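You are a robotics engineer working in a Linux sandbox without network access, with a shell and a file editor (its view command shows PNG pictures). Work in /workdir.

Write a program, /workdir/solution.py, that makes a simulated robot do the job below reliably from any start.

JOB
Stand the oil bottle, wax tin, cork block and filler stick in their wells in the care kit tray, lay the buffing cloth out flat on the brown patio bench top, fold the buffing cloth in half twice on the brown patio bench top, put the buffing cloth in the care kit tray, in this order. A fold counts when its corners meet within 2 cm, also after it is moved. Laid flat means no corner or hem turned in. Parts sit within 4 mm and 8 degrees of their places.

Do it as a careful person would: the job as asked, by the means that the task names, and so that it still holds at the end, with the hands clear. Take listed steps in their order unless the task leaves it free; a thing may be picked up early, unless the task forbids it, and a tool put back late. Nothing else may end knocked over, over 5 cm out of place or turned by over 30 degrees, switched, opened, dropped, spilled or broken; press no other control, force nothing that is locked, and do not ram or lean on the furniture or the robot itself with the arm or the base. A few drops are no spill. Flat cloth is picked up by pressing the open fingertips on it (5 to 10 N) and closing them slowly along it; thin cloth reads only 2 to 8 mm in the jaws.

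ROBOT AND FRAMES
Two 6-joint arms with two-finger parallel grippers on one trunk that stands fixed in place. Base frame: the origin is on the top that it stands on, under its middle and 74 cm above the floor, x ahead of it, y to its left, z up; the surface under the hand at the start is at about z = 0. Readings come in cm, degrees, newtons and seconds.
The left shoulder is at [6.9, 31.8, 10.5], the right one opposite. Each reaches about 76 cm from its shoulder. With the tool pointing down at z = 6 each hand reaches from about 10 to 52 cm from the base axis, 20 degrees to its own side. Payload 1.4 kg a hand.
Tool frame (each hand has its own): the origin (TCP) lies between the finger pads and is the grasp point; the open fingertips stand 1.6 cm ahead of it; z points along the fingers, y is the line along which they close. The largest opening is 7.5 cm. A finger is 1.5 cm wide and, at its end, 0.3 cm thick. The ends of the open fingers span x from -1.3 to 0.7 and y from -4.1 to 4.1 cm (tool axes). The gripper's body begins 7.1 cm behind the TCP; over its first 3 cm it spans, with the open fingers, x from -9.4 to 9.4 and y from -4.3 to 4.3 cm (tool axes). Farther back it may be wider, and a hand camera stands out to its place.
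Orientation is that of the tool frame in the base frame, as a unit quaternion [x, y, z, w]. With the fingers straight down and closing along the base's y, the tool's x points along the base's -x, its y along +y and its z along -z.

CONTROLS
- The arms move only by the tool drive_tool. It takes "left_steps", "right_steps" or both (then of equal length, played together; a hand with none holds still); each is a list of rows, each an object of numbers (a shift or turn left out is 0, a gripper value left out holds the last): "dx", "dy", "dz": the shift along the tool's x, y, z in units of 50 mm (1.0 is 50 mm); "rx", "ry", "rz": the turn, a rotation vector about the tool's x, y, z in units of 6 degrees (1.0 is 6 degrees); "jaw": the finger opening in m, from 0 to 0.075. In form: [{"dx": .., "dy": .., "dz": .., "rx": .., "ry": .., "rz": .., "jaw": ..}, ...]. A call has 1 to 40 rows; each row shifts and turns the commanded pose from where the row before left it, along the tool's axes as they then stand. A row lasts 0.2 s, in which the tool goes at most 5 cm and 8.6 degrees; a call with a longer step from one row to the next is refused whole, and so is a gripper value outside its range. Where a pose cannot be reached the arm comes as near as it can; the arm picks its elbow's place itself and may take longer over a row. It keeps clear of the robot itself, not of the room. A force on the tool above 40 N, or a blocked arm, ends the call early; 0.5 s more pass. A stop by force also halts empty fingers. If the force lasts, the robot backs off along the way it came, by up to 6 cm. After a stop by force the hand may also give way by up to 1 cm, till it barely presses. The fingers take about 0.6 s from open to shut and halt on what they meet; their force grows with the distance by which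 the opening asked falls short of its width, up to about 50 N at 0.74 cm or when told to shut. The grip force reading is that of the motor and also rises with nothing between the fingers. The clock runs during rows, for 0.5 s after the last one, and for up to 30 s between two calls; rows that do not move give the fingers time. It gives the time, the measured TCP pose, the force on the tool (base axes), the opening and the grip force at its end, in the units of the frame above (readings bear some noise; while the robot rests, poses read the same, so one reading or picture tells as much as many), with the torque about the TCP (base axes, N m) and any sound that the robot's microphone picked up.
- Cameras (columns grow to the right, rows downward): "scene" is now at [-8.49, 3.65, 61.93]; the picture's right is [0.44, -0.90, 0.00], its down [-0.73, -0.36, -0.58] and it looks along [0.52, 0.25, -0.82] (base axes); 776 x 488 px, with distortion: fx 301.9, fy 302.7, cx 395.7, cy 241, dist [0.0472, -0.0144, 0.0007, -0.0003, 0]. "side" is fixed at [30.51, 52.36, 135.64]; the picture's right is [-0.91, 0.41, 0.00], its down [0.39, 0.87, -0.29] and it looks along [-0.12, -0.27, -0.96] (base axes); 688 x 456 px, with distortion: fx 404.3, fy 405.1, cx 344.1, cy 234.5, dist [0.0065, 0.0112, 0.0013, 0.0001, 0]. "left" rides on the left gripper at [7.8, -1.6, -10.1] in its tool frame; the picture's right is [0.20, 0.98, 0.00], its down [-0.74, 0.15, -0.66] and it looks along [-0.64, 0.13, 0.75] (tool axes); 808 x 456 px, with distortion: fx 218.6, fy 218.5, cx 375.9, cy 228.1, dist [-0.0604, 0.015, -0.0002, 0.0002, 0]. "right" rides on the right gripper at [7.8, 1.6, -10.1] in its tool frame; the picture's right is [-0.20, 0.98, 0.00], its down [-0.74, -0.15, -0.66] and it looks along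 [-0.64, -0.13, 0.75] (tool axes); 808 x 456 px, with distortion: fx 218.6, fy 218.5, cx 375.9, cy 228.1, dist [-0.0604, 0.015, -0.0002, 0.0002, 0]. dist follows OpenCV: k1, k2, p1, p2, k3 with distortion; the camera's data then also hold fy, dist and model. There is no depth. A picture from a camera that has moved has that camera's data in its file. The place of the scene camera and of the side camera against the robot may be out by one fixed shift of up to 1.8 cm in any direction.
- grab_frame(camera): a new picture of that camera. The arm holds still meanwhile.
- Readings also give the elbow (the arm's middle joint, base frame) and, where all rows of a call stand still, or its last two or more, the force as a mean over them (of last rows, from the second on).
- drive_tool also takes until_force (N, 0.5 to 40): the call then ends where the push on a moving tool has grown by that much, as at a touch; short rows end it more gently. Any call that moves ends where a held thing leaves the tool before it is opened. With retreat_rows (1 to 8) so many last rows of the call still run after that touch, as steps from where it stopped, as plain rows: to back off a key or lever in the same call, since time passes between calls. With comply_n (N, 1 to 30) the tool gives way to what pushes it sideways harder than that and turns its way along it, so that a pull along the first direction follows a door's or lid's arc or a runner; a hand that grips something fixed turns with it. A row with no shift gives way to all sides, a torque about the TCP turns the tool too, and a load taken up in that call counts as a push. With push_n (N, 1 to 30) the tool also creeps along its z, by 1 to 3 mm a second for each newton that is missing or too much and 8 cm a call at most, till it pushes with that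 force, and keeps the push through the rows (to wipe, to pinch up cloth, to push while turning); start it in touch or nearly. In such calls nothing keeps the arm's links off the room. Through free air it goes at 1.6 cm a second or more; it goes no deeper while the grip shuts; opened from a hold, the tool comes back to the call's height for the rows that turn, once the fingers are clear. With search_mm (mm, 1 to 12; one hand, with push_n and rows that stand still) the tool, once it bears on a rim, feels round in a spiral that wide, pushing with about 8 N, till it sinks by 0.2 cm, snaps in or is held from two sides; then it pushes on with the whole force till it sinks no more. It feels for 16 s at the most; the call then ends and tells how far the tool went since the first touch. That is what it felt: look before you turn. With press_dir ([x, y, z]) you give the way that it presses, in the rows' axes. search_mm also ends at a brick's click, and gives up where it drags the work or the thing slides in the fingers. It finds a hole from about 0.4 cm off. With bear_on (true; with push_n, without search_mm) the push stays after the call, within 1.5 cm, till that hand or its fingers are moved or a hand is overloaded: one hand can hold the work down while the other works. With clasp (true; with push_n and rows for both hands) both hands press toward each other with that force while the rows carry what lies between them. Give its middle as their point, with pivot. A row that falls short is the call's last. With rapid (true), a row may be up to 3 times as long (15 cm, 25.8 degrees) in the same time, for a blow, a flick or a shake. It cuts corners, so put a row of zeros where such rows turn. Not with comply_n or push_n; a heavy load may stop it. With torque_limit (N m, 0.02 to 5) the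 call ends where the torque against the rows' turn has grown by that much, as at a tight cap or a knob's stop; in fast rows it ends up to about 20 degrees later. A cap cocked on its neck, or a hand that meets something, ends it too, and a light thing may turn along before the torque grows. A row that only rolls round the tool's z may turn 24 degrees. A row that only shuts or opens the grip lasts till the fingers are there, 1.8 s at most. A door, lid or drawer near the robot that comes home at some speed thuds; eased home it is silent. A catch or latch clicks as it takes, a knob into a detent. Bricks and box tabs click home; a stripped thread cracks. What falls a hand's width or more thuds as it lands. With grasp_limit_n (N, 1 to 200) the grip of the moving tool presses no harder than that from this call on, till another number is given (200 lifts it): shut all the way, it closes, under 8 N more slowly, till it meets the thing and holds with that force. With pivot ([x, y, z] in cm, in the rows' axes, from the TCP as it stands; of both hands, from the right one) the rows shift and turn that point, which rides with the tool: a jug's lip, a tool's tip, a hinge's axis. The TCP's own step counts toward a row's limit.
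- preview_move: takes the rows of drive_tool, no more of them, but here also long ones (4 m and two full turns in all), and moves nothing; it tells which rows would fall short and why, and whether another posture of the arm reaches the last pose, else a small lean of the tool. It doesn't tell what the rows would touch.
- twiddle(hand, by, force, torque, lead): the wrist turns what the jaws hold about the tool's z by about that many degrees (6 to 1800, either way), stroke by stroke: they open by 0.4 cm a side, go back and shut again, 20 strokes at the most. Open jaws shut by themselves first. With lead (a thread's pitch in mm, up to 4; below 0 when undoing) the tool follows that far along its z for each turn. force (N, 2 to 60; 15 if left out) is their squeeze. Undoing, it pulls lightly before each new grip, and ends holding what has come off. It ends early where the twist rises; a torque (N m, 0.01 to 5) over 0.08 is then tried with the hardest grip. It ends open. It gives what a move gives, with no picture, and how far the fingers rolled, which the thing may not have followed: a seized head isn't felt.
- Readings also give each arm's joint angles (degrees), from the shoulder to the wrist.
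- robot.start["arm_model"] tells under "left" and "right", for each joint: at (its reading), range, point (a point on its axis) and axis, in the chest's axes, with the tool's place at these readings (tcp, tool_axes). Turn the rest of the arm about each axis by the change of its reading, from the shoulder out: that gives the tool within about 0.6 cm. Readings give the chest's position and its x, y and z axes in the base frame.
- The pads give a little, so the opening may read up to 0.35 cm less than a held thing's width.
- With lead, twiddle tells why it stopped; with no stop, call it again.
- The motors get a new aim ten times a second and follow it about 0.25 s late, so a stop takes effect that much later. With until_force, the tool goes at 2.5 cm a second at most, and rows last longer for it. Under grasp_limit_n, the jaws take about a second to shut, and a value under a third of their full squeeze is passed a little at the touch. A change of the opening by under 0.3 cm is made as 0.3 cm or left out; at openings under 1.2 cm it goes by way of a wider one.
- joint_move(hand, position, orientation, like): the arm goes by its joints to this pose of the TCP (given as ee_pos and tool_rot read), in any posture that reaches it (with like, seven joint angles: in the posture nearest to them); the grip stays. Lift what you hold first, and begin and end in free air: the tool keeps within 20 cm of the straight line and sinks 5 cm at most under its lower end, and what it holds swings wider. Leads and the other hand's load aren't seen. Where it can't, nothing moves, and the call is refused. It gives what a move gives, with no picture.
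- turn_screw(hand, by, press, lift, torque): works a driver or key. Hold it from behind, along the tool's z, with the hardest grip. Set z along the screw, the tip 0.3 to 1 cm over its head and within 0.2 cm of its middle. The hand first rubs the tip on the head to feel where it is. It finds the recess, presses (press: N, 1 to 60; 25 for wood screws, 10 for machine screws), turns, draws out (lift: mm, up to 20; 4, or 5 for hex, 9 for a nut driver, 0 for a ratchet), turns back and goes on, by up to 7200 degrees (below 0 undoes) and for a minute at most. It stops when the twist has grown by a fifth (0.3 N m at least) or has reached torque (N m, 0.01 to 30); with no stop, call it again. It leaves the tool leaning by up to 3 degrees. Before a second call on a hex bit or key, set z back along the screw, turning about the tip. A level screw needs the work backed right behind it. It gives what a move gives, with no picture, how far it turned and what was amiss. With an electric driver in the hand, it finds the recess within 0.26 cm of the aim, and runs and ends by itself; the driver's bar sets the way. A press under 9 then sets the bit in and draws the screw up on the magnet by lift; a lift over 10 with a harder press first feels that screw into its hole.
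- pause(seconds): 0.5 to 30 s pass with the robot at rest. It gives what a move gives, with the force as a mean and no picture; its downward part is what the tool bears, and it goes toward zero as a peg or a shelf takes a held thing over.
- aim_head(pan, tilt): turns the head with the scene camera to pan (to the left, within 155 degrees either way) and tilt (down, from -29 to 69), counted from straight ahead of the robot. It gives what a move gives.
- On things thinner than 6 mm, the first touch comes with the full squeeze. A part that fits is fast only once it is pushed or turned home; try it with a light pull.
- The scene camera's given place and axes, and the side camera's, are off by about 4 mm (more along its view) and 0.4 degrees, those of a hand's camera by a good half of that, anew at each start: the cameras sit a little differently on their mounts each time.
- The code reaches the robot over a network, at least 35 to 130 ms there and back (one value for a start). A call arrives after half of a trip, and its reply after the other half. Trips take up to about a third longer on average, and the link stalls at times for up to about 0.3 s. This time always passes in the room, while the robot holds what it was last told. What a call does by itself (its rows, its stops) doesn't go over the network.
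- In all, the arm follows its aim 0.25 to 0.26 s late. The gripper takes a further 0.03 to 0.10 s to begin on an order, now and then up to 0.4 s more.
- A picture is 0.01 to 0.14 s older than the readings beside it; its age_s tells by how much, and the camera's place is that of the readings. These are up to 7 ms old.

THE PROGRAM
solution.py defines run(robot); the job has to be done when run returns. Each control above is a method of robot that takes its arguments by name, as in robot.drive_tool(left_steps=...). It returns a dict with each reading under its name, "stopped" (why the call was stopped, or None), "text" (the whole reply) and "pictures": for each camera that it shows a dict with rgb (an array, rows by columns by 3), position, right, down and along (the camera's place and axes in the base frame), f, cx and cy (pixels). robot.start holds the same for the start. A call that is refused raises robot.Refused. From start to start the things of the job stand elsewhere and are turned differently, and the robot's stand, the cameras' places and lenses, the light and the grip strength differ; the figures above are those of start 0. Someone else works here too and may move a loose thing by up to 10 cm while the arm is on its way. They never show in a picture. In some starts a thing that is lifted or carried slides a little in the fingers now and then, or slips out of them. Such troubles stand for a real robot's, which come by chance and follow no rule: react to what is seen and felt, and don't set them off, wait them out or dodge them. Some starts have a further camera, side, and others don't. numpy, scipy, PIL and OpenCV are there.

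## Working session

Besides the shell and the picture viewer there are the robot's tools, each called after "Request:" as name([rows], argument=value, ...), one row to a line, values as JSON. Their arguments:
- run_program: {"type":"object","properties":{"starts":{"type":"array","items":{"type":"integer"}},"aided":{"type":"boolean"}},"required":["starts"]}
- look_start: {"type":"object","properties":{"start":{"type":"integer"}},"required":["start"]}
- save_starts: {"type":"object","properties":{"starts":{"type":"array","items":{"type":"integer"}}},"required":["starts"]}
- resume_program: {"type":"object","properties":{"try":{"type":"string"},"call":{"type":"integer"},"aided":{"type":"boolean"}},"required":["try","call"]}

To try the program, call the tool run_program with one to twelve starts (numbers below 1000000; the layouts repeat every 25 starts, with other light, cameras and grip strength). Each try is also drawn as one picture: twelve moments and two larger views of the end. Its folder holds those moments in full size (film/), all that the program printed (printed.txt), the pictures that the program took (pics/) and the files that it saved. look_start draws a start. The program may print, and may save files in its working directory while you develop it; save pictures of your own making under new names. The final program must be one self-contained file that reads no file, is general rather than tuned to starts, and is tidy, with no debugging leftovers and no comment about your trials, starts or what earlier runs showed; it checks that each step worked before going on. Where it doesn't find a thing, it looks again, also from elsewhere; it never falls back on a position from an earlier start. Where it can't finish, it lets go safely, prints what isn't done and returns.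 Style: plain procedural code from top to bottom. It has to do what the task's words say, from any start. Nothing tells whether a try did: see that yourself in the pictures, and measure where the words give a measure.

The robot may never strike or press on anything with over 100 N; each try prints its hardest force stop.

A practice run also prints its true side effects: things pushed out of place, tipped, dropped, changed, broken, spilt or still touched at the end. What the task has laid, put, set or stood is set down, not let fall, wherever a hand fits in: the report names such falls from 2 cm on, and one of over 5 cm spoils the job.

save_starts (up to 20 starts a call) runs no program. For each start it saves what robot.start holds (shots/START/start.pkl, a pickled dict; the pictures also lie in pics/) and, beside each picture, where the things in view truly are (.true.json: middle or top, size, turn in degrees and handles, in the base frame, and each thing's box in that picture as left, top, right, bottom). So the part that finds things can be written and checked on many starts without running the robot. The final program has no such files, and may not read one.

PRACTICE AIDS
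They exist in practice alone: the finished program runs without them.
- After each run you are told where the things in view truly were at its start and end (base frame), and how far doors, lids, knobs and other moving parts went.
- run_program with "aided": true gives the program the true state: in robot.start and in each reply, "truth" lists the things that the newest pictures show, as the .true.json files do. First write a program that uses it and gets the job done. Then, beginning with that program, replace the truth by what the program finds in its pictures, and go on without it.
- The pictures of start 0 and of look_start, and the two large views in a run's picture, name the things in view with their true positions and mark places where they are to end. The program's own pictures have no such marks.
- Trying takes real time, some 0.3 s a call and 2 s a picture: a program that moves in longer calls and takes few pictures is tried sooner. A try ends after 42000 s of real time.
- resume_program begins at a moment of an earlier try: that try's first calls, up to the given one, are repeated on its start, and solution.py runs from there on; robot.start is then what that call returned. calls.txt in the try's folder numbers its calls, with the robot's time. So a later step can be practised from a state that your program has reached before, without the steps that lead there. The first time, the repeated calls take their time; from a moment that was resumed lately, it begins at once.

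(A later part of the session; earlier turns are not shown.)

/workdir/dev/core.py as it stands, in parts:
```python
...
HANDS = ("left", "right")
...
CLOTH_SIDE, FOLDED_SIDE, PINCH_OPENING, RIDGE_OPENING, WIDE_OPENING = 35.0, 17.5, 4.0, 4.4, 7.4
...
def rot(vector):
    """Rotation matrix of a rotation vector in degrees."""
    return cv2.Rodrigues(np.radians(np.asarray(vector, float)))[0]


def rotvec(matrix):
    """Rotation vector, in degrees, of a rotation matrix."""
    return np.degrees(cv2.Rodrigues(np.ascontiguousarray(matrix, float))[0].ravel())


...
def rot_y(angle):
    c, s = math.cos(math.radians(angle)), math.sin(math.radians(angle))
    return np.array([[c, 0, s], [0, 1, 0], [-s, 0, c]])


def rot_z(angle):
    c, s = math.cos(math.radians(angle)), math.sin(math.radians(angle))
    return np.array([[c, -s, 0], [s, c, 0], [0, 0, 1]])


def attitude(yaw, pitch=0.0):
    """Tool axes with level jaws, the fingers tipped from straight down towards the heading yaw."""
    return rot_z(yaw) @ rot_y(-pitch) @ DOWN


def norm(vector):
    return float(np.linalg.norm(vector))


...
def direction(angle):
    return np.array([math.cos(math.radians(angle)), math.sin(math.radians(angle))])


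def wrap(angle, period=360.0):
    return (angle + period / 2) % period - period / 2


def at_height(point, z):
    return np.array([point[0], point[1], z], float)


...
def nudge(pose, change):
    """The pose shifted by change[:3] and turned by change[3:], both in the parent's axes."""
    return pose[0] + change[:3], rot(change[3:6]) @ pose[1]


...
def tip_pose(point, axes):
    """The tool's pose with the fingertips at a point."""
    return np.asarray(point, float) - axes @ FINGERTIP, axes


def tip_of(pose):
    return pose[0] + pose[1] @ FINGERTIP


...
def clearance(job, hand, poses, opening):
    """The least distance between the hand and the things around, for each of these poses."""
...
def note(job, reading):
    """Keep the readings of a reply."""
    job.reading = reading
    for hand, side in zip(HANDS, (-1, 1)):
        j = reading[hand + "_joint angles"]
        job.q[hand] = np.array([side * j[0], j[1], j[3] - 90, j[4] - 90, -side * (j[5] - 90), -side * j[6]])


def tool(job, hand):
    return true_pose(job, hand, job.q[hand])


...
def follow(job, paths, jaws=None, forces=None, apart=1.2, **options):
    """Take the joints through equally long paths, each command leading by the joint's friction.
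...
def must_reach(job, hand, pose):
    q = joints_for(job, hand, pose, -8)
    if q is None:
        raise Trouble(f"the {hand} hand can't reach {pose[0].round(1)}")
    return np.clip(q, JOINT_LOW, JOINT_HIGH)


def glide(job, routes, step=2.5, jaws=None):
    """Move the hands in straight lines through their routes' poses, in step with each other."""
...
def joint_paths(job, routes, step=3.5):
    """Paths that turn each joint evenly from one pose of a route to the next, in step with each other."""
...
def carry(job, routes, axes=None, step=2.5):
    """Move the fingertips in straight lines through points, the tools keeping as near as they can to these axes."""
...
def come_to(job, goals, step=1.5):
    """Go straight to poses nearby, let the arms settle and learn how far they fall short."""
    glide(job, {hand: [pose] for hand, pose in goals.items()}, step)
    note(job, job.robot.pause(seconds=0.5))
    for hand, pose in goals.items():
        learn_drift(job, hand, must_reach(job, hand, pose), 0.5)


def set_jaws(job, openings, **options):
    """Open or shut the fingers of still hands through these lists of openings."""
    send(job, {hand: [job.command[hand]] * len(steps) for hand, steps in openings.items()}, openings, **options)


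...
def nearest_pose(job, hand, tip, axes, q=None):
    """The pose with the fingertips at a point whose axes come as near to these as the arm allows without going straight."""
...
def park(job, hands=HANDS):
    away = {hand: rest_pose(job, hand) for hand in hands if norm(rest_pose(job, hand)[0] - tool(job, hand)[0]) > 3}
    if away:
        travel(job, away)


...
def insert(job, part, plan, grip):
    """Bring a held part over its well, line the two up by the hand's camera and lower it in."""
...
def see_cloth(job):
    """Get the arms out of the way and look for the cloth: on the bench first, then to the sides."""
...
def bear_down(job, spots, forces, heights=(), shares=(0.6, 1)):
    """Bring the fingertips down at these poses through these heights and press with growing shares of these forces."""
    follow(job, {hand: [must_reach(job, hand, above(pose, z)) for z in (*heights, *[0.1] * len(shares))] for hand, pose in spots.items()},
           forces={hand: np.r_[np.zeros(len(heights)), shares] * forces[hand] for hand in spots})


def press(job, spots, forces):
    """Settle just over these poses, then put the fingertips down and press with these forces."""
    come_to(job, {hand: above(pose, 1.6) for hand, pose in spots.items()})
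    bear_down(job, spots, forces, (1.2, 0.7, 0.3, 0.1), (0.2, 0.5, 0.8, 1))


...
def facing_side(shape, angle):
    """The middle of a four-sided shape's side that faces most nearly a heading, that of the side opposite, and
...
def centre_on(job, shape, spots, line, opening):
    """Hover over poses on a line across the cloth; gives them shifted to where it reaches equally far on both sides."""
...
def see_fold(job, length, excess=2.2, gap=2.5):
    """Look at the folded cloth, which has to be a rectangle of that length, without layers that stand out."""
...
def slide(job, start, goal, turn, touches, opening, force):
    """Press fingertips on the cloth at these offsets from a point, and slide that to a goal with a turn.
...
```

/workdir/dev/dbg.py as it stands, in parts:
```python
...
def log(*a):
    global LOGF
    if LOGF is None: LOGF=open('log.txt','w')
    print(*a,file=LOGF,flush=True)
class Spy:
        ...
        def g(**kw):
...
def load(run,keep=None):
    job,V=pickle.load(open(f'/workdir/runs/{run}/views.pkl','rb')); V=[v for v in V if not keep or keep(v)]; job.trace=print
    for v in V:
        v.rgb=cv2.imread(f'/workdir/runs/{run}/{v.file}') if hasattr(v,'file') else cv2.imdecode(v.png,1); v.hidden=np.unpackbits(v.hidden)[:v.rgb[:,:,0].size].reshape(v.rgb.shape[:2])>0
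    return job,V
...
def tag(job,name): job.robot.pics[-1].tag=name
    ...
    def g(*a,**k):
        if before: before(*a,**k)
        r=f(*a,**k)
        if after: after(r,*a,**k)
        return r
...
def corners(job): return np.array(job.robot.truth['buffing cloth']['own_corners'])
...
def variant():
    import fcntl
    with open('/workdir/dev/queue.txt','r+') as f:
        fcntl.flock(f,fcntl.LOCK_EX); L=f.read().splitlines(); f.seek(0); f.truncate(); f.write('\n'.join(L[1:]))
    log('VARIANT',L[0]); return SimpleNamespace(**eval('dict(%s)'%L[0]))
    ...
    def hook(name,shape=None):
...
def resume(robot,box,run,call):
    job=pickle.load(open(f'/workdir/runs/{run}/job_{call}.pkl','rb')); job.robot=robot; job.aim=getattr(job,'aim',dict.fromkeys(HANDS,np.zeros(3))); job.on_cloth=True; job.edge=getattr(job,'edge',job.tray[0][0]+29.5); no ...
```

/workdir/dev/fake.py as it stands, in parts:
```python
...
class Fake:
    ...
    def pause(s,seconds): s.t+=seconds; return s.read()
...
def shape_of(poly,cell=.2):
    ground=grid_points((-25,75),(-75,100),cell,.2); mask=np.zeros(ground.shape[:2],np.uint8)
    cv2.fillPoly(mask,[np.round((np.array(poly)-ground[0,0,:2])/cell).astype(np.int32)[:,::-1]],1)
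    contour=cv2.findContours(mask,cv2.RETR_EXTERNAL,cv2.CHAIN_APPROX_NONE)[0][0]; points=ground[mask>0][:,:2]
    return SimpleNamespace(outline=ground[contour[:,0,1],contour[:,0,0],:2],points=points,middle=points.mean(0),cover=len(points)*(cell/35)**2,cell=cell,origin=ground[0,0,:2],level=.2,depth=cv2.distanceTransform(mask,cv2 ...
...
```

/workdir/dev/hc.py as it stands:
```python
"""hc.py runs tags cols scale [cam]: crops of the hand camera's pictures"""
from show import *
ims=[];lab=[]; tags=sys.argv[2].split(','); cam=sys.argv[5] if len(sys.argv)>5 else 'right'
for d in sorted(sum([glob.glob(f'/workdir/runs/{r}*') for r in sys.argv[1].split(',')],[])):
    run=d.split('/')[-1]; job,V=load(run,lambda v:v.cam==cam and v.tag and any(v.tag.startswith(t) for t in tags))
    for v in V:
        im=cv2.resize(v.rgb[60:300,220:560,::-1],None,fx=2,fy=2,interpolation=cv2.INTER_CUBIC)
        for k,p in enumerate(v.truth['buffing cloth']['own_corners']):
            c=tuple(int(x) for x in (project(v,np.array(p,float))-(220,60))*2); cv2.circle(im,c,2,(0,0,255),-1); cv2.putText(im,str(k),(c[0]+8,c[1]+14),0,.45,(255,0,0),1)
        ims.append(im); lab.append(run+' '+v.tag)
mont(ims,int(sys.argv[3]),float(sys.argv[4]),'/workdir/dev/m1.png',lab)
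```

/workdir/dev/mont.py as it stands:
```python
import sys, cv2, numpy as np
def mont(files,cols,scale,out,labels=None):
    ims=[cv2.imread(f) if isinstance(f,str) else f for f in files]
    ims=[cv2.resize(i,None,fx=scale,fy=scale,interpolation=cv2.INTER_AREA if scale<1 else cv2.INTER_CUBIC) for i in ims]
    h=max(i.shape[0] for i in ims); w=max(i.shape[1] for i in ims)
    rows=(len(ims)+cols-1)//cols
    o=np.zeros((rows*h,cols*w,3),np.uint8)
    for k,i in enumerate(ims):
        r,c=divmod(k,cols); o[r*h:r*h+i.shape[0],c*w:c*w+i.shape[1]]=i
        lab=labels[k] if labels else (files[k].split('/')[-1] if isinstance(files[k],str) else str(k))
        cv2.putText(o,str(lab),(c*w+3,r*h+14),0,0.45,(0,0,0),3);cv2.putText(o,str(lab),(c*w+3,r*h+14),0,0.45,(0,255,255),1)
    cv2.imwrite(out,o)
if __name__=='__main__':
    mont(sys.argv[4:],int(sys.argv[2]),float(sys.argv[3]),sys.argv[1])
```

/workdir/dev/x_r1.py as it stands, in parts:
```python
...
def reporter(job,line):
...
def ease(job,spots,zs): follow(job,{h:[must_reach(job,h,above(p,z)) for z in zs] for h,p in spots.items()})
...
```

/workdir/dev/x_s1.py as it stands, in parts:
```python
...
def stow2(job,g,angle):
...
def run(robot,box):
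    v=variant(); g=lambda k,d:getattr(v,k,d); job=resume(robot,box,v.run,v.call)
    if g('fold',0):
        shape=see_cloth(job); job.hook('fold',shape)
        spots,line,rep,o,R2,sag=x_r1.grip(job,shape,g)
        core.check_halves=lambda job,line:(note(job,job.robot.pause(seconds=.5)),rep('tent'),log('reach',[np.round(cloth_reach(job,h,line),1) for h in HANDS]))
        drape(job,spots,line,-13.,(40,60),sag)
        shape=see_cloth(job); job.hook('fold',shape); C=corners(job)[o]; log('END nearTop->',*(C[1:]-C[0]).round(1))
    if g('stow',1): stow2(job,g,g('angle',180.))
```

View /workdir/dev/m2.png

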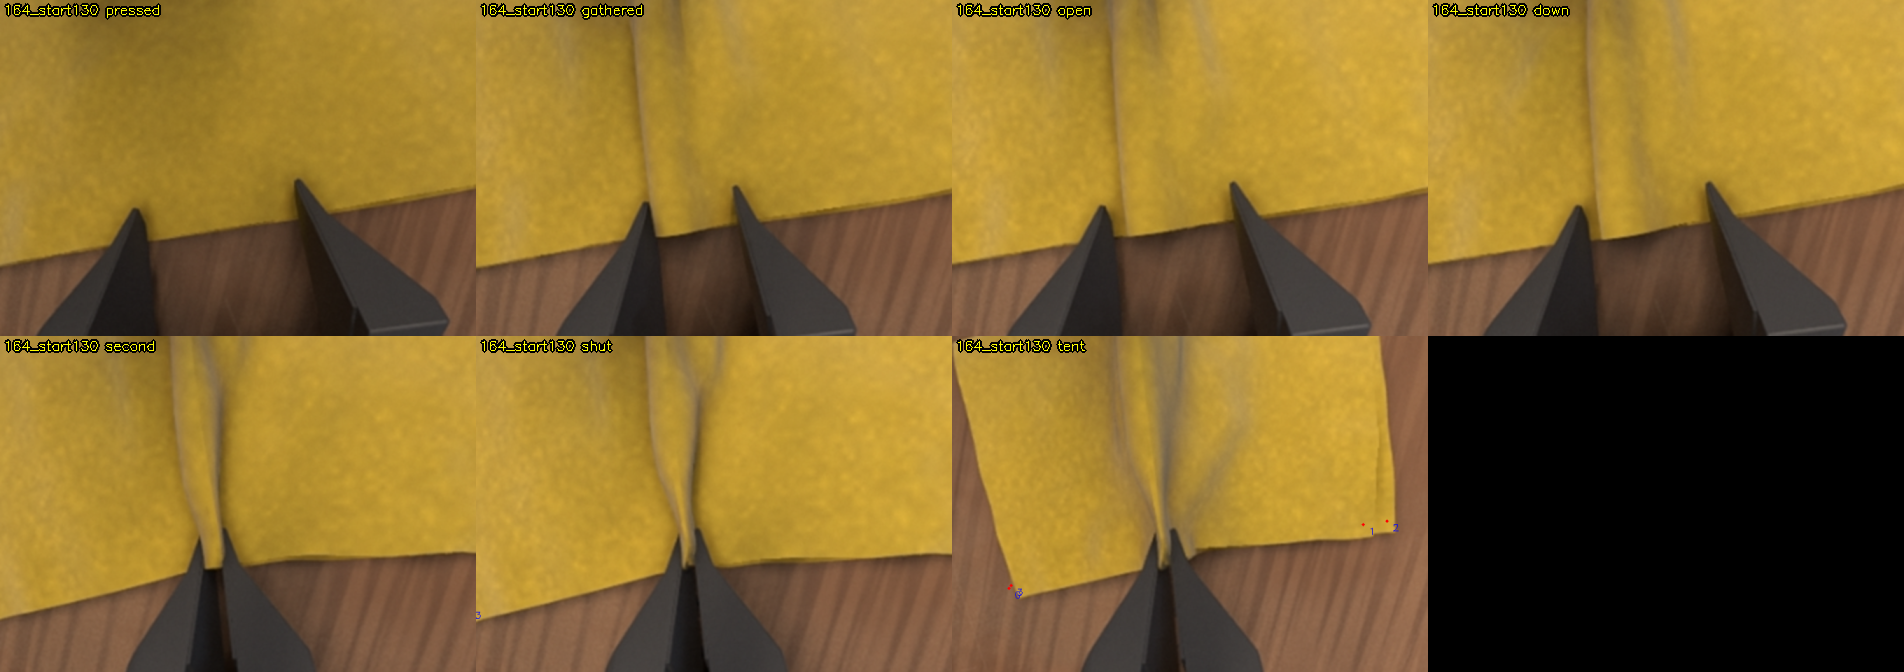

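View /workdir/dev/m1.png

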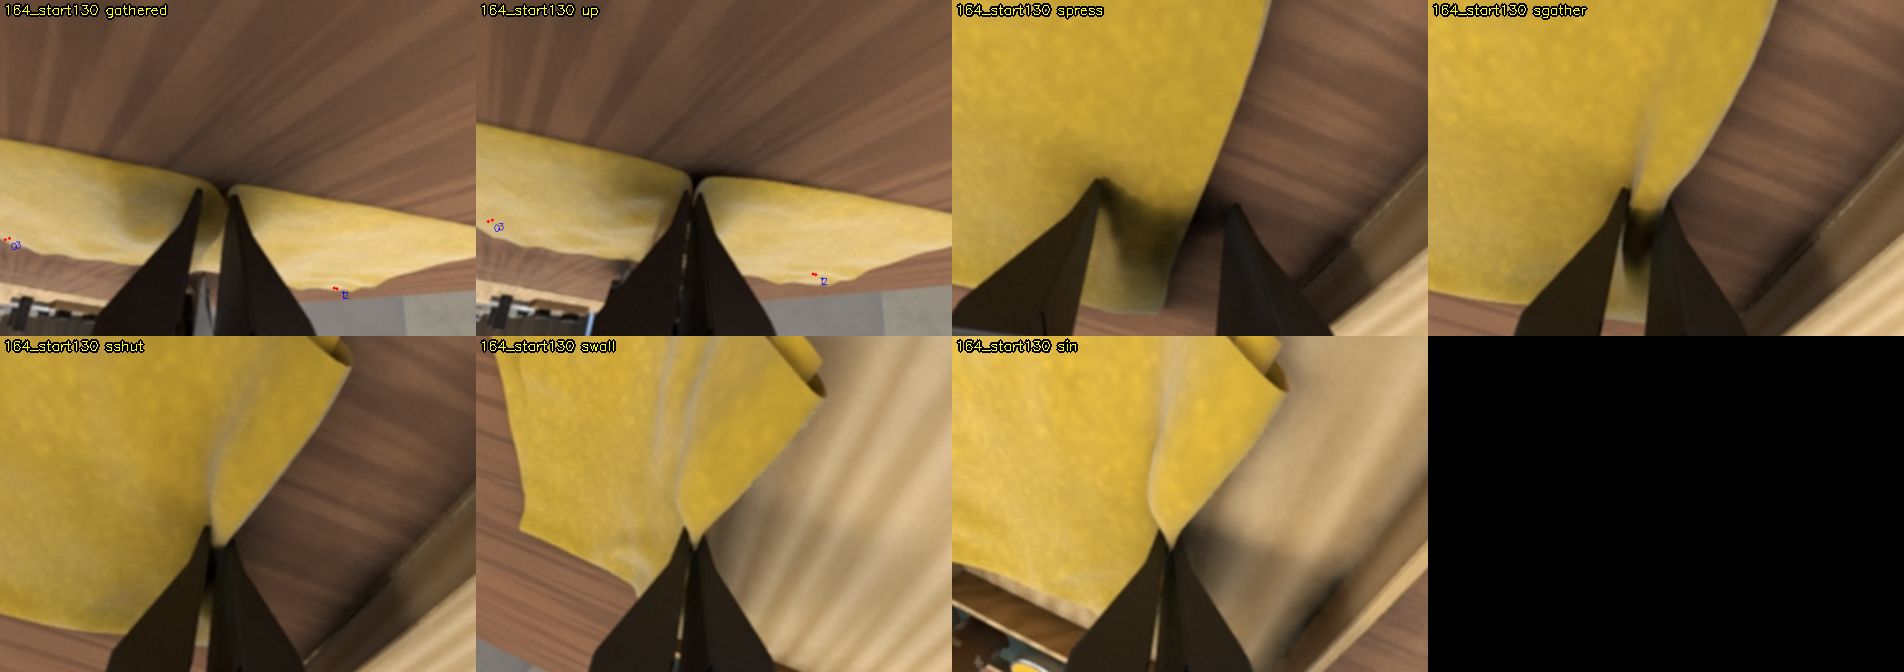

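```bash
cd /workdir/dev; cat fake.py; cat > t117.py <<'E'
from dbg import *
job=pickle.load(open('/workdir/runs/125_start130/job_7.pkl','rb'))
def side_axes(angle,tilt,roll=0):
    return rot(at_height(-roll*direction(angle),0))@rot(at_height(tilt*direction(angle-90),0))@attitude(angle-90)
print(side_axes(90,60).round(2), side_axes(90,90,40).round(2))
for p in ((40,-28),(36,-28),(32,-28),(40,-22)):
    for a in (115,105,95,90,80):
        row=[]
        for t in (50,55,60,65):
            A=side_axes(a,t); tip=at_height(p,.35+1.75*math.sin(math.radians(t))); P=nearest_pose(job,'right',tip,A)
            row.append('%4.0f/%4.1f'%(norm(rotvec(P[1]@A.T)),clearance(job,'right',[P],3.5)[0]))
        print(p,a,*row,must_reach(job,'right',P).round())
for p in ((63.5,-30,18),(63.5,-30,10),(58,-30,9),(41,-30,8),(29,-30,4.5)):
    for t in (60,75,90):
        row=[]
        for r in (0,20,40,60):
            A=side_axes(90,t,r); P=nearest_pose(job,'right',np.array(p),A,np.array([-20,30,-10,-40,60,0.]))
            row.append('%s/%4.1f'%(rotvec(P[1]@A.T).round(),clearance(job,'right',[P],1)[0]))
        print(p,t,*row,must_reach(job,'right',P).round())
E
python3 t117.py
```

```text
"""kinematic stand-in for the robot"""
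from dbg import *
class Fake:
    def __init__(s,job):
        s.cmd={h:forward(h,job.q[h]) for h in HANDS}; s.q={h:job.q[h].copy() for h in HANDS}; s.w={h:4. for h in HANDS}; s.t=0; s.calls=0; s.rows=[]; s.pics=[SimpleNamespace(cam='scene')]; s.job=job; s.worst={}
        job.command=dict(s.cmd); job.robot=s; note(job,s.read())
    def read(s):
        r={'text':'','time':s.t,'stopped':None,'head pan, tilt':np.zeros(2)}
        for h,side in zip(HANDS,(-1,1)):
            q=s.q[h]; r[h+'_joint angles']=[side*q[0],q[1],0,q[2]+90,q[3]+90,90-side*q[4],-side*q[5]]; r[h+'_width']=s.w[h]; r[h+'_force']=[0,0,0]
            r[h+'_ee_pos']=forward(h,q)[0]; r[h+'_tool_rot']=Rotation.from_matrix(forward(h,q)[1]).as_quat()
        return r
    def pause(s,seconds): s.t+=seconds; return s.read()
    def drive_tool(s,left_steps=None,right_steps=None,**k):
        n=len(left_steps or right_steps); s.calls+=1; s.t+=.5+.2*n; rows=[]
        for i in range(n):
            for h,st in zip(HANDS,(left_steps,right_steps)):
                if st:
                    w=st[i]; s.cmd[h]=compose(s.cmd[h],(5*np.array([w.get(k,0) for k in('dx','dy','dz')]),rot(6*np.array([w.get(k,0) for k in('rx','ry','rz')]))))
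                    if 'jaw' in w: s.w[h]=max(.24,100*w['jaw'])
            for h in HANDS:
                c=inverse(h,s.cmd[h])
                if c is None: print('BEYOND',h,s.cmd[h][0])
                else: s.q[h]=c-np.clip(c-s.q[h],-FRICTION_LAG,FRICTION_LAG)
            q=s.q; P={h:true_pose(s.job,h,q[h]) for h in HANDS}
            rows.append(np.r_[tip_of(P['left']),tip_of(P['right']),arm_gap(s.job,q),[clearance(s.job,h,[P[h]],s.w[h])[0] for h in HANDS],[math.degrees(math.acos(min(1,-P[h][1][2,2]))) for h in HANDS]])
        s.rows.append(np.array(rows)); return s.read()
def shape_of(poly,cell=.2):
    ground=grid_points((-25,75),(-75,100),cell,.2); mask=np.zeros(ground.shape[:2],np.uint8)
    cv2.fillPoly(mask,[np.round((np.array(poly)-ground[0,0,:2])/cell).astype(np.int32)[:,::-1]],1)
    contour=cv2.findContours(mask,cv2.RETR_EXTERNAL,cv2.CHAIN_APPROX_NONE)[0][0]; points=ground[mask>0][:,:2]
    return SimpleNamespace(outline=ground[contour[:,0,1],contour[:,0,0],:2],points=points,middle=points.mean(0),cover=len(points)*(cell/35)**2,cell=cell,origin=ground[0,0,:2],level=.2,depth=cv2.distanceTransform(mask,cv2.DIST_L2,5)*cell)
def fake_job(run='033_start3'):
    job=pickle.load(open(f'/workdir/runs/{run}/job_parts.pkl','rb')); job.failed_spots=[]; job.trace=print; job.hook=lambda *a:None; Fake(job); return job
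core.stretch=lambda job:hands_apart(job)
core.aim_by_cloth=lambda *a:None; core.cloth_reach=lambda *a:[17.5,17.5]
import dbg; dbg.log=print
[[-1.    0.    0.  ]
 [ 0.    0.5   0.87]
 [ 0.    0.87 -0.5 ]] [[-0.77 -0.64  0.  ]
 [-0.    0.    1.  ]
 [-0.64  0.77 -0.  ]]
(40, -28) 115   10/ 2.8   13/ 2.6   17/ 2.4   20/ 2.2 [-17.  45. -10.  -9.  48.  41.]
(40, -28) 105    4/ 2.5    7/ 2.3   10/ 2.0   13/ 1.8 [-19.  46.  -9.  -9.  52.  39.]
(40, -28) 95    0/ 2.3    0/ 1.9    3/ 1.7    6/ 1.4 [-21.  48.  -8.  -9.  56.  37.]
(40, -28) 90    0/ 2.3    0/ 1.9    0/ 1.5    3/ 1.2 [-22.  48.  -7.  -9.  58.  36.]
(40, -28) 80    0/ 2.3    0/ 1.9    0/ 1.5    0/ 1.1 [-24.  44.   2. -20.  62.  27.]
(36, -28) 115    6/ 2.7   10/ 2.5   14/ 2.3   18/ 2.2 [-18.  40.  -1.  -9.  46.  46.]
(36, -28) 105    1/ 2.4    4/ 2.2    8/ 2.0   11/ 1.8 [-21.  42.   0.  -9.  50.  43.]
(36, -28) 95    0/ 2.3    0/ 1.9    1/ 1.6    4/ 1.4 [-23.  43.   2.  -9.  55.  42.]
(36, -28) 90    0/ 2.3    0/ 1.9    0/ 1.5    1/ 1.2 [-24.  44.   3.  -9.  57.  42.]
(36, -28) 80    0/ 2.3    0/ 1.9    0/ 1.5    0/ 1.1 [-27.  38.  12. -21.  61.  32.]
(32, -28) 115    3/ 2.5    7/ 2.4   11/ 2.2   15/ 2.1 [-19.  36.   8.  -9.  44.  50.]
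(32, -28) 105    0/ 2.3    1/ 2.0    5/ 1.8    9/ 1.7 [-22.  38.   9.  -9.  48.  48.]
(32, -28) 95    0/ 2.3    0/ 1.9    0/ 1.5    3/ 1.3 [-25.  40.  11.  -9.  53.  48.]
(32, -28) 90    0/ 2.3    0/ 1.9    0/ 1.5    0/ 1.1 [-27.  40.  12. -10.  55.  47.]
(32, -28) 80    0/ 2.3    0/ 1.9    0/ 1.5    0/ 1.1 [-30.  34.  21. -20.  59.  38.]
(40, -22) 115    5/ 2.5    8/ 2.3   11/ 2.0   14/ 1.8 [ -8.  47. -11.  -9.  53.  38.]
(40, -22) 105    0/ 2.3    1/ 2.0    3/ 1.7    6/ 1.4 [-10.  49. -10.  -9.  57.  36.]
(40, -22) 95    0/ 2.3    0/ 1.9    0/ 1.5    0/ 1.1 [-12.  49.  -7. -11.  61.  33.]
(40, -22) 90    0/ 2.3    0/ 1.9    0/ 1.5    0/ 1.1 [-13.  44.   0. -20.  63.  26.]
(40, -22) 80    0/ 2.3    0/ 1.9    0/ 1.5    0/ 1.1 [-15.  36.  14. -41.  65.   9.]
(63.5, -30, 18) 60 [ 11. -15. -28.]/15.5 [  7. -12. -19.]/16.0 [  4.  -7. -10.]/13.8 [ 1. -2. -2.]/11.9 [-18.  50. -46. -47.  74.  18.]
(63.5, -30, 18) 75 [  7.  -7. -26.]/14.1 [  6.  -6. -21.]/14.2 [  4.  -5. -16.]/12.5 [ -0.  -2. -12.]/10.8 [-19.  53. -46. -52.  81.  15.]
(63.5, -30, 18) 90 [ -7.   0. -27.]/14.2 [ -7.  -0. -27.]/14.1 [ -7.  -1. -26.]/12.8 [ -7.  -1. -25.]/10.9 [-19.  53. -46. -52.  81.  15.]
(63.5, -30, 10) 60 [  5. -15. -25.]/ 8.6 [  3. -10. -16.]/ 8.9 [ 1. -5. -7.]/ 6.7 [0. 0. 0.]/ 4.3 [-18.  56. -42. -47.  74.  28.]
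(63.5, -30, 10) 75 [  6.  -7. -24.]/ 6.3 [  5.  -6. -19.]/ 6.4 [  2.  -4. -14.]/ 4.8 [ -2.  -2. -10.]/ 3.1 [-19.  60. -46. -46.  81.  29.]
(63.5, -30, 10) 90 [ -8.  -0. -25.]/ 6.4 [ -8.  -1. -25.]/ 6.3 [ -8.  -1. -24.]/ 5.0 [ -9.  -1. -23.]/ 3.1 [-19.  61. -47. -46.  81.  29.]
(58, -30, 9) 60 [ -0. -11. -18.]/ 8.7 [ -0.  -6. -10.]/ 8.6 [-0. -1. -1.]/ 6.6 [0. 0. 0.]/ 3.3 [-20.  44. -18. -53.  75.  34.]
(58, -30, 9) 75 [ -0.  -6. -21.]/ 6.4 [ -0.  -4. -16.]/ 6.3 [ -1.  -3. -11.]/ 4.5 [-3. -1. -7.]/ 2.4 [-20.  60. -46. -14.  81.  61.]
(58, -30, 9) 90 [-10.  -0. -22.]/ 5.7 [-10.  -1. -21.]/ 5.7 [-10.  -1. -21.]/ 4.3 [-10.  -1. -19.]/ 2.4 [-20.  60. -47. -13.  81.  62.]
(41, -30, 8) 60 [-4. -4. -7.]/ 8.7 [-0. -0. -1.]/ 7.9 [0. 0. 0.]/ 5.7 [0. 0. 0.]/ 2.3 [-30.  22.  18. -29.  76.  73.]
(41, -30, 8) 75 [ -8.  -3. -13.]/ 6.9 [ -7.  -2. -10.]/ 6.5 [-6. -1. -8.]/ 4.7 [-6.  0. -8.]/ 2.1 [-30.  31.   8.  -9.  75.  91.]
(41, -30, 8) 90 [-14.   0. -20.]/ 5.4 [-15.   0. -20.]/ 5.4 [-15.   0. -20.]/ 4.3 [-15.  -0. -20.]/ 2.4 [-29.  30.   7.  -9.  74.  91.]
(29, -30, 4.5) 60 [-1. -1. -1.]/ 4.9 [0. 0. 0.]/ 4.3 [0. 0. 0.]/ 2.2 [-1.  1. -0.]/-1.0 [-45.  19.  38. -10.  67. 111.]
(29, -30, 4.5) 75 [-10.  -1.  -8.]/ 3.7 [-9. -0. -7.]/ 3.4 [-9.  1. -7.]/ 2.0 [-11.   2.  -8.]/-0.3 [-42.  19.  34.  -9.  64. 109.]
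(29, -30, 4.5) 90 [-19.   1. -15.]/ 2.8 [-20.   1. -16.]/ 2.9 [-21.   1. -17.]/ 2.1 [-22.   1. -17.]/ 0.3 [-40.  18.  32.  -9.  61. 106.]
```

```bash
cd /workdir/dev; cat > x_f1.py <<'E'
import sys; sys.path.insert(0,'/workdir/dev')
from dbg import *
from x_r1 import reporter,ease
import x_s1
def side_axes(line,tilt,roll=0,skew=13):
    return rot(at_height(roll*direction(line),0))@rot(at_height(tilt*direction(line+90),0))@attitude(line+90)@rot_y(-skew)
def turn(job,shape,to,centre):
    fold,hems,angle=facing_side(shape,125)
    for _ in range(2):
        if abs(wrap(angle-to))<5: break
        slide(job,(fold+hems)/2,np.array(centre),1.05*wrap(to-angle),{h:3*direction(angle)+12*direction(angle+s) for h,s in zip(HANDS,(-90,90))},0,5.)
        shape=see_fold(job,CLOTH_SIDE+.7); fold,hems,angle=facing_side(shape,110); log('angle',angle,fold,hems)
    return shape
def grip(job,shape,g,rep=None):
    fold,hems,angle=facing_side(shape,110); line=wrap(angle-180); both=lambda v:dict.fromkeys(HANDS,v); D,X=direction(line),direction(line+90)
    if rep is None: rep,o,R2=reporter(job,line)
    else: o=R2=None
    spots={"left":tip_pose(at_height(fold+g('inL',1.1)*D,0),attitude(line,30)),"right":tip_pose(at_height(hems-1.7*D,.3),attitude(line,-39))}
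    spots={h:nudge(p,(*g('bias',{'left':-.1,'right':0})[h]*X,0,0,0,0)) for h,p in centre_on(job,shape,spots,line,7.4).items()}
    left,right=({h:spots[h]} for h in HANDS)
    set_jaws(job,{'left':[g('opL',4.4)]})
    press(job,spots,{'left':g('FL',12.),'right':20.}); rep('pressed')
    set_jaws(job,{'left':[g('gL',1.2)],'right':[g('gR',3.9)]},grasp_limit_n=200); rep('gathered')
    bear_down(job,spots,both(3.),(),(2,1,1)); set_jaws(job,{'left':[0]})
    ease(job,right,(.4,1.,1.4)); set_jaws(job,{'right':[6.]})
    hem=tip_of(spots['right'])[:2]+1.7*D-.4*X; tilt,op=g('tilt',57),g('op',4.5); A=side_axes(line,tilt)
    def low(inset,z,opening,A=A): return nearest_pose(job,'right',at_height(hem-inset*D,z)+opening/2*A[:,1],A,job.q['right'])
    carry(job,{'left':[at_height(tip_of(spots['left']),g('zL',1.5))],'right':[at_height(hem+D,5)]},step=1.5); rep('open')
    follow(job,joint_paths(job,{'right':[low(-4,4,op),low(-3.5,1.2,op)]}),{'right':op})
    come_to(job,{'right':low(-2.5,g('z',.7),op)}); rep('mouth')
    glide(job,{'right':[low(g('ins',2.),g('z',.7),op)]},.8); rep('in')
    ops=np.linspace(op,0,7)[1:]; H=g('zc',3.)
    follow(job,{'right':[must_reach(job,'right',low(g('ins',2.),H-(H-.7)*w/op,w,side_axes(line,tilt+(g('tilt2',72)-tilt)*(1-w/op)))) for w in ops]},{'right':[max(w,1.3) for w in ops]},apart=-1.5); rep('lifted')
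    set_jaws(job,{'right':[0]},grasp_limit_n=g('lim',200)); rep('shut')
    return spots,line,rep,o,R2
def drape2(job,spots,line,lane,g,rep):
    first=tip_of(spots['left'])[:2]; apart=norm(tip_of(tool(job,'right'))[:2]-first); start,edge=np.array([46.,lane]),job.edge; up=g('up',2.); t2=g('tilt2',72)
    def move(stops):
        routes={h:[] for h in HANDS}
        for point,z,share,lean,roll in stops:
            a=line+share*(-89-line); L=rot(at_height(lean*direction(a),0))
            routes['left'].append(nearest_pose(job,'left',at_height(point,z),L@rot_z(a-line)@spots['left'][1],job.q['left']))
            routes['right'].append(nearest_pose(job,'right',at_height(point+(apart+g('pull',.6)*share)*direction(a),z)+up*rot(at_height(roll*direction(a),0))[:,2],side_axes(a,t2,roll*g('kroll',1)+g('roll0',0)),job.q['right']))
        follow(job,joint_paths(job,routes,2),apart=-1.5)
    move([(first,6,0,0,0)]); rep('tent')
    move([(first+way*(start-first),z,share,share*30,0) for way,z,share in ((0,10,.2),(.1,14,.5),(.3,17,.8),(1,18,1))])
    move([((edge+1.5,lane),18,1,60,0)]); note(job,job.robot.pause(seconds=1)); rep('hang'); log('  x axis',tool(job,'right')[1][:,0],'z',tool(job,'right')[1][:,2])
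    move([((x,lane),z,1,lean,roll) for x,z,lean,roll in ((edge+1.5,9,60,0),(edge-4,8,60,25),(edge-21,7,45,40),(29,4.5,40,45))]); rep('laid')
    set_jaws(job,{'right':[2.]}); carry(job,{'right':[tip_of(tool(job,'right'))+(0,-5,.5)]},step=1.5); rep('out')
    set_jaws(job,{'left':[PINCH_OPENING]})
    carry(job,{h:[tip_of(tool(job,h))+(0,s,5),tip_of(tool(job,h))+(3,4*s,9)] for h,s in zip(HANDS,(1,-1))},step=2)
@guarded
def run(robot,box):
    v=variant(); g=lambda k,d:getattr(v,k,d); job=resume(robot,box,v.run,v.call)
    shape=see_cloth(job); job.hook('fold',shape); shape=turn(job,shape,g('to',100),(37.,-21.))
    spots,line,rep,o,R2=grip(job,shape,g)
    drape2(job,spots,line,-13.,g,rep)
    shape=see_cloth(job); job.hook('fold',shape); C=corners(job)[o]; log('END nearTop->',*(C[1:]-C[0]).round(1))
    if g('stow',0): x_s1.stow2(job,g,180.)
E
cat > t118.py <<'E'
from fake import *
import x_f1
job=pickle.load(open('/workdir/runs/125_start130/job_7.pkl','rb')); job.trace=lambda *a:None; job.hook=lambda *a:None; job.on_cloth=True; job.edge=62; job.aim=dict.fromkeys(HANDS,np.zeros(3)); F=Fake(job); x_f1.log=print
def strip(a,c): return shape_of([np.array(c)+s*17.6*direction(a-90)+t*8.9*direction(a) for s,t in ((1,1),(1,-1),(-1,-1),(-1,1))])
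x_f1.see_fold=lambda *a:strip(100,(37,-21))
sh=x_f1.turn(job,strip(115,(37,-21)),100,(37,-21)); park(job)
def rep(t): R=np.concatenate(F.rows); F.rows=[]; print(t.ljust(9),R[-1,:6].round(1),'gap %.1f clear'%R[:,6].min(),R[:,7:9].min(0).round(1),job.q['right'].round()); F.rows=[R[-1:]]
rep('turn'); g=lambda k,d:d
spots,line,*_=x_f1.grip(job,sh,g,rep); print(x_f1.side_axes(-90,60)); x_f1.drape2(job,spots,line,-13,g,rep); rep('end')
E
python3 t118.py
```

```text
  press {'left': 5.0, 'right': 5.0} (array([-1.5,  1.3, -2.9]), [0, 0, 0]) (array([-0.2, -0.3, -0.4]), [0, 0, 0])
angle 99.73995676518109 [ 35.49 -12.2 ] [ 38.51 -29.8 ]
turn      [ 23.6  55.2  22.6  16.5 -58.9  22.6] gap 5.4 clear [-0.   4.2] [-73.  -8.  -4. -20.   2.  -0.]
  press {'left': 12.0, 'right': 20.0} (array([-2.6,  4.3, -5.4]), [0, 0, 0]) (array([-0.4, -3.7, -6.6]), [0, 0, 0])
pressed   [ 33.   -9.   -5.4  37.8 -31.9  -6.3] gap 12.0 clear [-1.6 -4. ] [-21.  41.   9. -35.  19. -55.]
gathered  [ 33.   -9.   -5.4  37.8 -31.9  -6.3] gap 14.2 clear [-1.6 -4. ] [-21.  41.   9. -35.  19. -55.]
open      [ 35.6 -13.3   1.5  38.3 -30.9   5. ] gap 12.7 clear [-1.5 -3.9] [-25.  35.  -1. -11.  32. -51.]
mouth     [ 35.6 -13.3   1.5  38.3 -31.1   2.6] gap 14.1 clear [5.1 1.9] [-26.  41.  -2. -12.  53.  40.]
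in        [ 35.6 -13.3   1.5  37.6 -26.7   2.6] gap 10.6 clear [5.1 1.9] [-21.  34.   9. -23.  56.  31.]
lifted    [ 35.6 -13.3   1.5  37.8 -27.9   3. ] gap 10.6 clear [5.1 1.5] [-25.  44.   2.  -9.  64.  45.]
shut      [ 35.6 -13.3   1.5  37.8 -27.9   3. ] gap 12.1 clear [5.1 1.5] [-25.  44.   2.  -9.  64.  45.]
[[-0.97  0.    0.22]
 [ 0.19  0.5   0.84]
 [-0.11  0.87 -0.49]]
tent      [ 35.6 -13.3   6.   38.1 -27.8   8. ] gap 12.1 clear [5.1 1.5] [-26.  34.   4.  -9.  65.  37.]
hang      [ 63.5 -13.   18.   63.8 -28.4  20. ] gap 11.9 clear [7.8 6.8] [-18.  56. -47. -64.  80. -50.]
  x axis [-0.9   0.43 -0.12] z [ 0.44  0.89 -0.11]
laid      [ 29.  -13.    4.5  27.9 -28.4   5.9] gap 12.4 clear [4.4 1.3] [-45.  17.  40.  -9.  70.  97.]
out       [ 29.  -13.    4.5  27.9 -33.4   6.4] gap 13.9 clear [4.4 1.3] [-53.  14.  35.  -9.  63.  91.]
end       [ 32.   -9.   13.5  30.9 -37.4  15.4] gap 14.7 clear [4.4 3.1] [-54.  -3.  21.  -9.  64.  64.]
```

```bash
cd /workdir/dev; cp x_f1.py ../solution.py; echo "run='125_start130',call=7" > queue.txt
```

```text
(no output)
```

Request:
resume_program(try="163_start130", call=357, aided=true)

```text
start 130: the program ran to its end; ended at 770 s after 54 calls; force stops 0; side effects: none; picture: runs/165_start130/film.png
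truly, at the start (base frame, cm): worktop oil bottle middle [50.2, 34.7, 5.2], turned 119.0 degrees; wax tin middle [39.8, -10.5, 1.9], turned -20.0 degrees; cork block middle [54.2, 0.0, 1.9], turned 137.0 degrees; filler stick middle [59.3, 22.9, 3.4], turned 0.0 degrees; buffing cloth middle [9.4, 66.1, 2.1], its own corners [[22.5, 68.5, 0.4], [10.2, 70.7, 0.1], [-3.1, 69.0, 0.1], [5.3, 56.1, 0.1]], 20% lying open; brown patio bench top top [27.0, -15.0, 0.0], turned -90.0 degrees; care kit tray top [28.6, 17.0, 0.6], turned -90.0 degrees; care kit tray middle [32.5, 17.0, 1.8], turned 90.0 degrees
truly, at the end (base frame, cm): worktop oil bottle middle [44.7, 8.1, 5.8], turned 55.0 degrees; wax tin middle [44.5, 14.8, 2.5], turned -19.0 degrees; cork block middle [44.6, 21.9, 2.5], turned -90.0 degrees; filler stick middle [44.7, 26.8, 4.0], turned -13.0 degrees; buffing cloth middle [33.3, -21.2, 0.6], its own corners [[35.0, -28.5, 0.1], [39.7, -30.7, 1.0], [41.5, -30.2, 0.7], [36.8, -31.8, 1.1]], 27% lying open; brown patio bench top top [27.0, -15.0, 0.0], turned -90.0 degrees; care kit tray top [28.6, 17.0, 0.6], turned -90.0 degrees; care kit carton middle [4.5, -61.0, 5.5], turned 96.0 degrees
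```

```bash
cd /workdir; cat runs/165*/log.txt | cut -c1-230; cd dev; python3 hc.py 165 gathered,open,mouth,in,lifted,shut,tent,hang,laid,out 4 .7
```

```text
VARIANT run='125_start130',call=7
@0 fold call 1 t 678 open 0.52 cover 0.54 sides [36.2 18.1 36.3 17.9] gaps [0.3 0.3 0.7 0.5] pairs [ 0.4  0.7 34.7 35.  35.3 35.6] w [0.0, 0.0]
   C [[23.8, -35.0, 0.3], [55.7, -20.5, 0.3], [56.4, -20.6, 0.2], [24.1, -34.9, 0.1]]
  press {'left': 5.0, 'right': 5.0} (array([-0.1, -0. ,  0.3]), [-1.3, -1.4, 10.4]) (array([-0. , -0.3, -0.3]), [-0.3, 0.9, 4.9])
@1 fold call 9 t 704 open 0.51 cover 0.54 sides [36.1 18.1 36.4 17.8] gaps [0.3 0.3 0.6 0.4] pairs [ 0.4  0.7 34.7 35.  35.2 35.5] w [0.0, 0.0]
   C [[22.3, -32.4, 0.3], [56.4, -24.6, 0.3], [57.0, -24.9, 0.2], [22.6, -32.4, 0.1]]
angle 103.12665811049749 [ 35.98 -11.66] [ 40.06 -29.15]
aim left [-0.31  0.26  0.  ] [-0.07  1.94  0.21 -0.29] 98 0.2
aim right [ 2.17 -0.36  0.  ] [ 0.2   0.17  0.03 -0.31] 89 0.2
  centre left 19.4 19.1 -0.0
  centre right 16.9 19.0 0.1
@2 centred call 16 t 712 open 0.51 pairs [ 0.4  0.7 34.7 35.  35.2 35.5] w [7.4, 7.38]
   C [[22.3, -32.4, 0.3], [56.4, -24.6, 0.3], [57.0, -24.9, 0.2], [22.6, -32.4, 0.1]]
  press {'left': 12.0, 'right': 20.0} (array([-0. ,  0.1,  0.3]), [-0.3, 1.5, 13.6]) (array([-0.1, -0.2, -0.1]), [2.5, -1.2, 22.9])
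pressed   near [-18.   -0.7   0.3] [-17.7  -0.7   0.1] far [17.  -0.8  0.3] [17.5 -1.3  0.2] | imb top -1.0 bot -0.2 span 35.0 35.2 p 0.11 w [4.38, 7.36] z [0.3, 0.1] 
gathered  near [-16.4  -0.7   0.3] [-16.1  -0.8   0.1] far [15.1 -0.9  0.3] [15.8 -1.2  0.2] | imb top -1.2 bot -0.3 span 31.5 31.8 p 0.17 w [1.12, 3.76] z [0.3, 0.1] 
open      near [-16.1   1.8   0.3] [-15.9   1.8   0.1] far [15.3  1.7  0.3] [15.9  1.3  0.2] | imb top -0.9 bot -0.0 span 31.4 31.8 p 0.21 w [0.18, 6.01] z [1.2, 5.0] 
mouth     near [-16.    2.1   0.3] [-15.8   2.1   0.1] far [15.5  1.9  0.3] [16.   1.6  0.2] | imb top -0.5 bot 0.2 span 31.5 31.8 p 0.17 w [0.18, 4.51] z [1.4, 2.6] 
in        near [-16.   -2.2   0.3] [-15.8  -2.3   0.1] far [15.3 -2.5  0.3] [15.9 -2.9  0.2] | imb top -0.7 bot 0.1 span 31.2 31.7 p 0.22 w [0.18, 4.51] z [1.4, 2.3] 
lifted    near [-15.8  -1.2   0.3] [-15.6  -1.2   0.1] far [15.3 -1.4  0.3] [15.9 -1.8  0.2] | imb top -0.5 bot 0.4 span 31.1 31.5 p 0.22 w [0.18, 1.36] z [1.4, 3.1] 
shut      near [-15.7  -1.2   0.2] [-15.5  -1.2   0.1] far [15.4 -1.4  0.3] [15.9 -1.8  0.2] | imb top -0.3 bot 0.5 span 31.1 31.4 p 0.12 w [0.18, 0.2] z [1.5, 3.0] 
tent      near [-13.6  -2.3   0.2] [-13.3  -2.4   0.1] far [13.5 -2.5  0.2] [14.8 -2.3  0.5] | imb top -0.1 bot 1.6 span 27.2 28.1 p 0.45 w [0.18, 0.2] z [5.1, 7.9] 
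hang      near [-4.8 -3.   5.1] [-4.6 -2.8  6.6] far [-0.2 -3.1  5. ] [ 0.6 -2.5  3.3] | imb top -5.1 bot -4.0 span 4.6 5.2 p 0.31 w [0.18, 0.2] z [18.1, 20.4] 
  x axis [-0.89  0.43 -0.14] z [ 0.45  0.88 -0.13]
laid      near [ 7.1 -2.3  0.1] [ 8.8 -6.5  0.1] far [11.9 -6.2  0.8] [13.6 -5.9  0.2] | imb top 19.0 bot 22.4 span 4.7 4.8 p 0.02 w [0.18, 0.2] z [4.2, 6.3] 
out       near [7.9 2.8 0.1] [ 8.9 -0.9  1. ] far [11.9 -0.4  0.8] [13.9 -0.4  0.6] | imb top 19.8 bot 22.8 span 4.1 5.0 p 0.48 w [0.18, 1.99] z [4.0, 6.8] 
@3 fold call 54 t 770 open 0.27 cover 0.28 sides [17.6 17.8 19.6 19.4] gaps [0.  1.1 0.4 2.6] pairs [1.9 3.1 3.9 5.  5.3 6.7] w [3.98, 1.99]
   C [[35.0, -28.5, 0.1], [39.7, -30.7, 1.0], [41.5, -30.2, 0.7], [36.8, -31.8, 1.1]]
END nearTop-> [ 1.8 -3.3  1. ] [ 4.7 -2.2  0.9] [ 6.5 -1.7  0.6]
```

View /workdir/dev/m1.png

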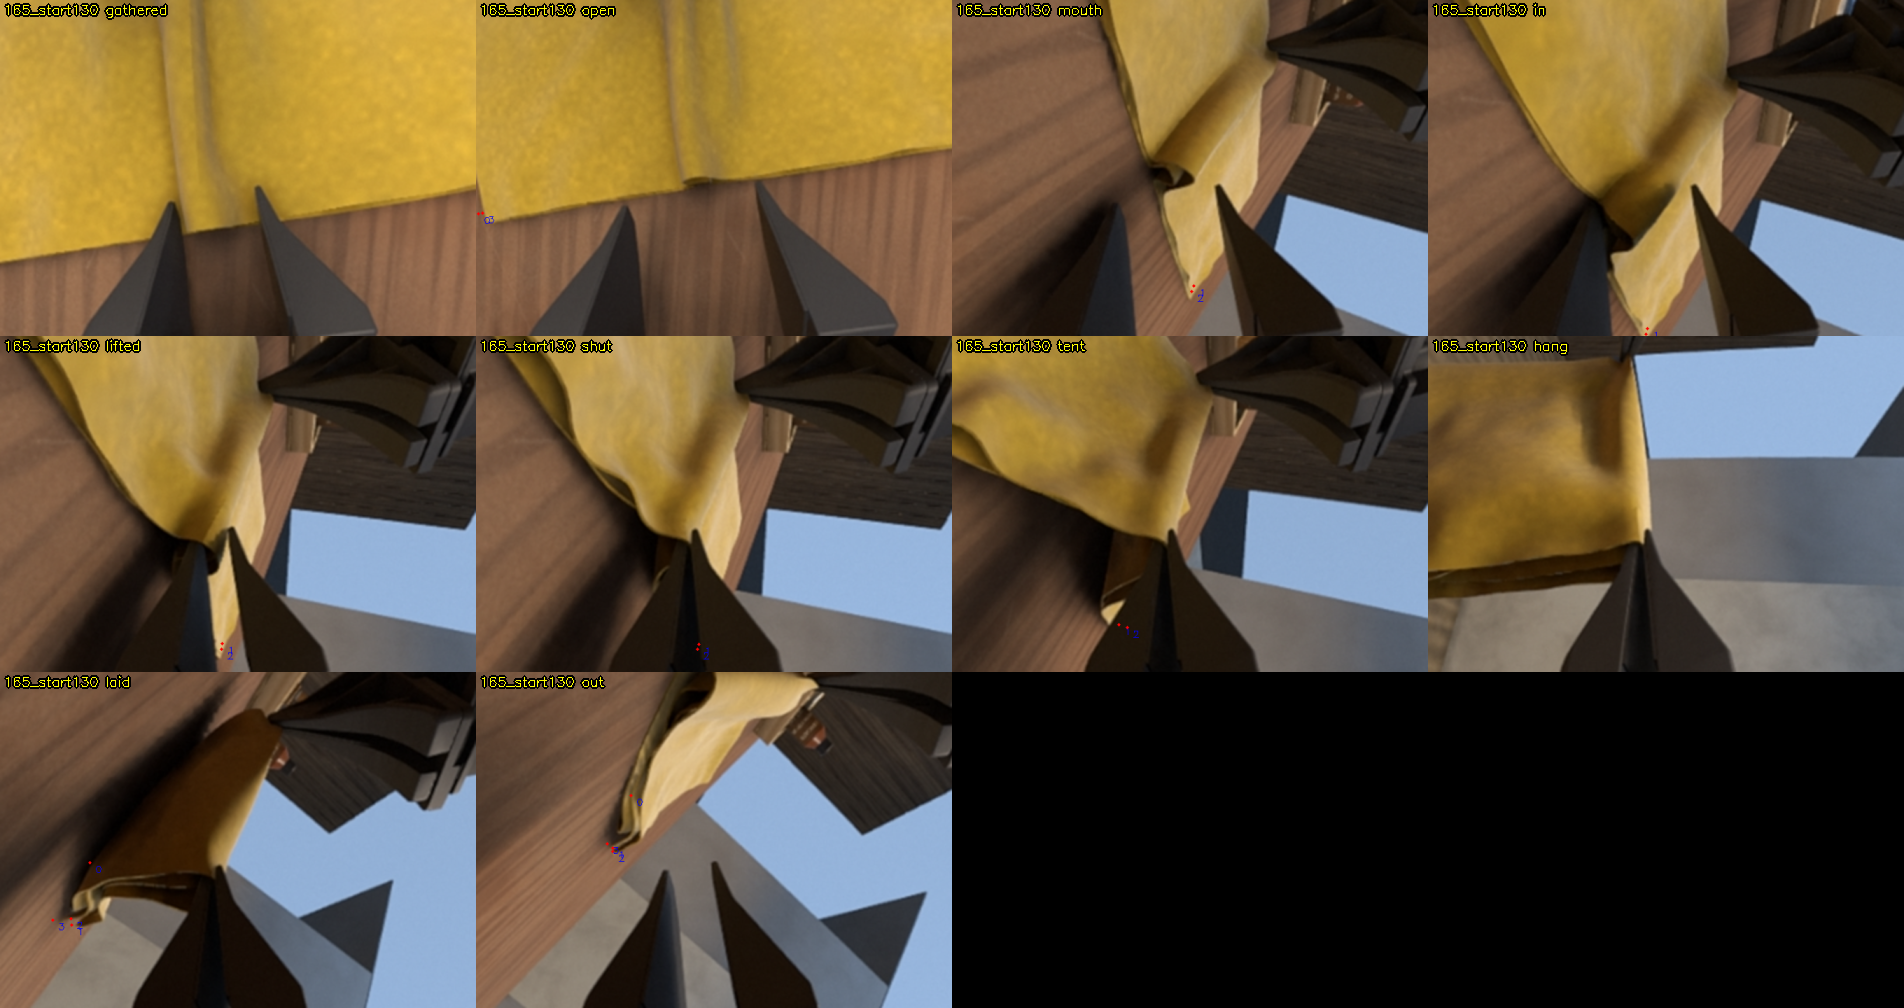

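```bash
cd /workdir/dev; cat > zm.py <<'E'
"""zm.py runs tags cam x0,y0,x1,y1 zoom cols: zoomed, brightened crops"""
from show import *
ims=[];lab=[]; tags=sys.argv[2].split(','); cam=sys.argv[3]; x0,y0,x1,y1=eval(sys.argv[4]); Z=float(sys.argv[5])
for d in sorted(sum([glob.glob(f'/workdir/runs/{r}*') for r in sys.argv[1].split(',')],[])):
    run=d.split('/')[-1]; job,V=load(run,lambda v:v.cam==cam and v.tag and any(v.tag.startswith(t) for t in tags))
    for v in V:
        im=cv2.resize(((v.rgb[y0:y1,x0:x1,::-1]/255.)**.6*255).astype(np.uint8),None,fx=Z,fy=Z,interpolation=cv2.INTER_CUBIC)
        ims.append(im); lab.append(run+' '+v.tag)
mont(ims,int(sys.argv[6]),1,'/workdir/dev/m1.png',lab)
E
python3 zm.py 165 open,mouth,in,lifted,shut,tent right 300,110,440,250 4 3
```

```text
(no output)
```

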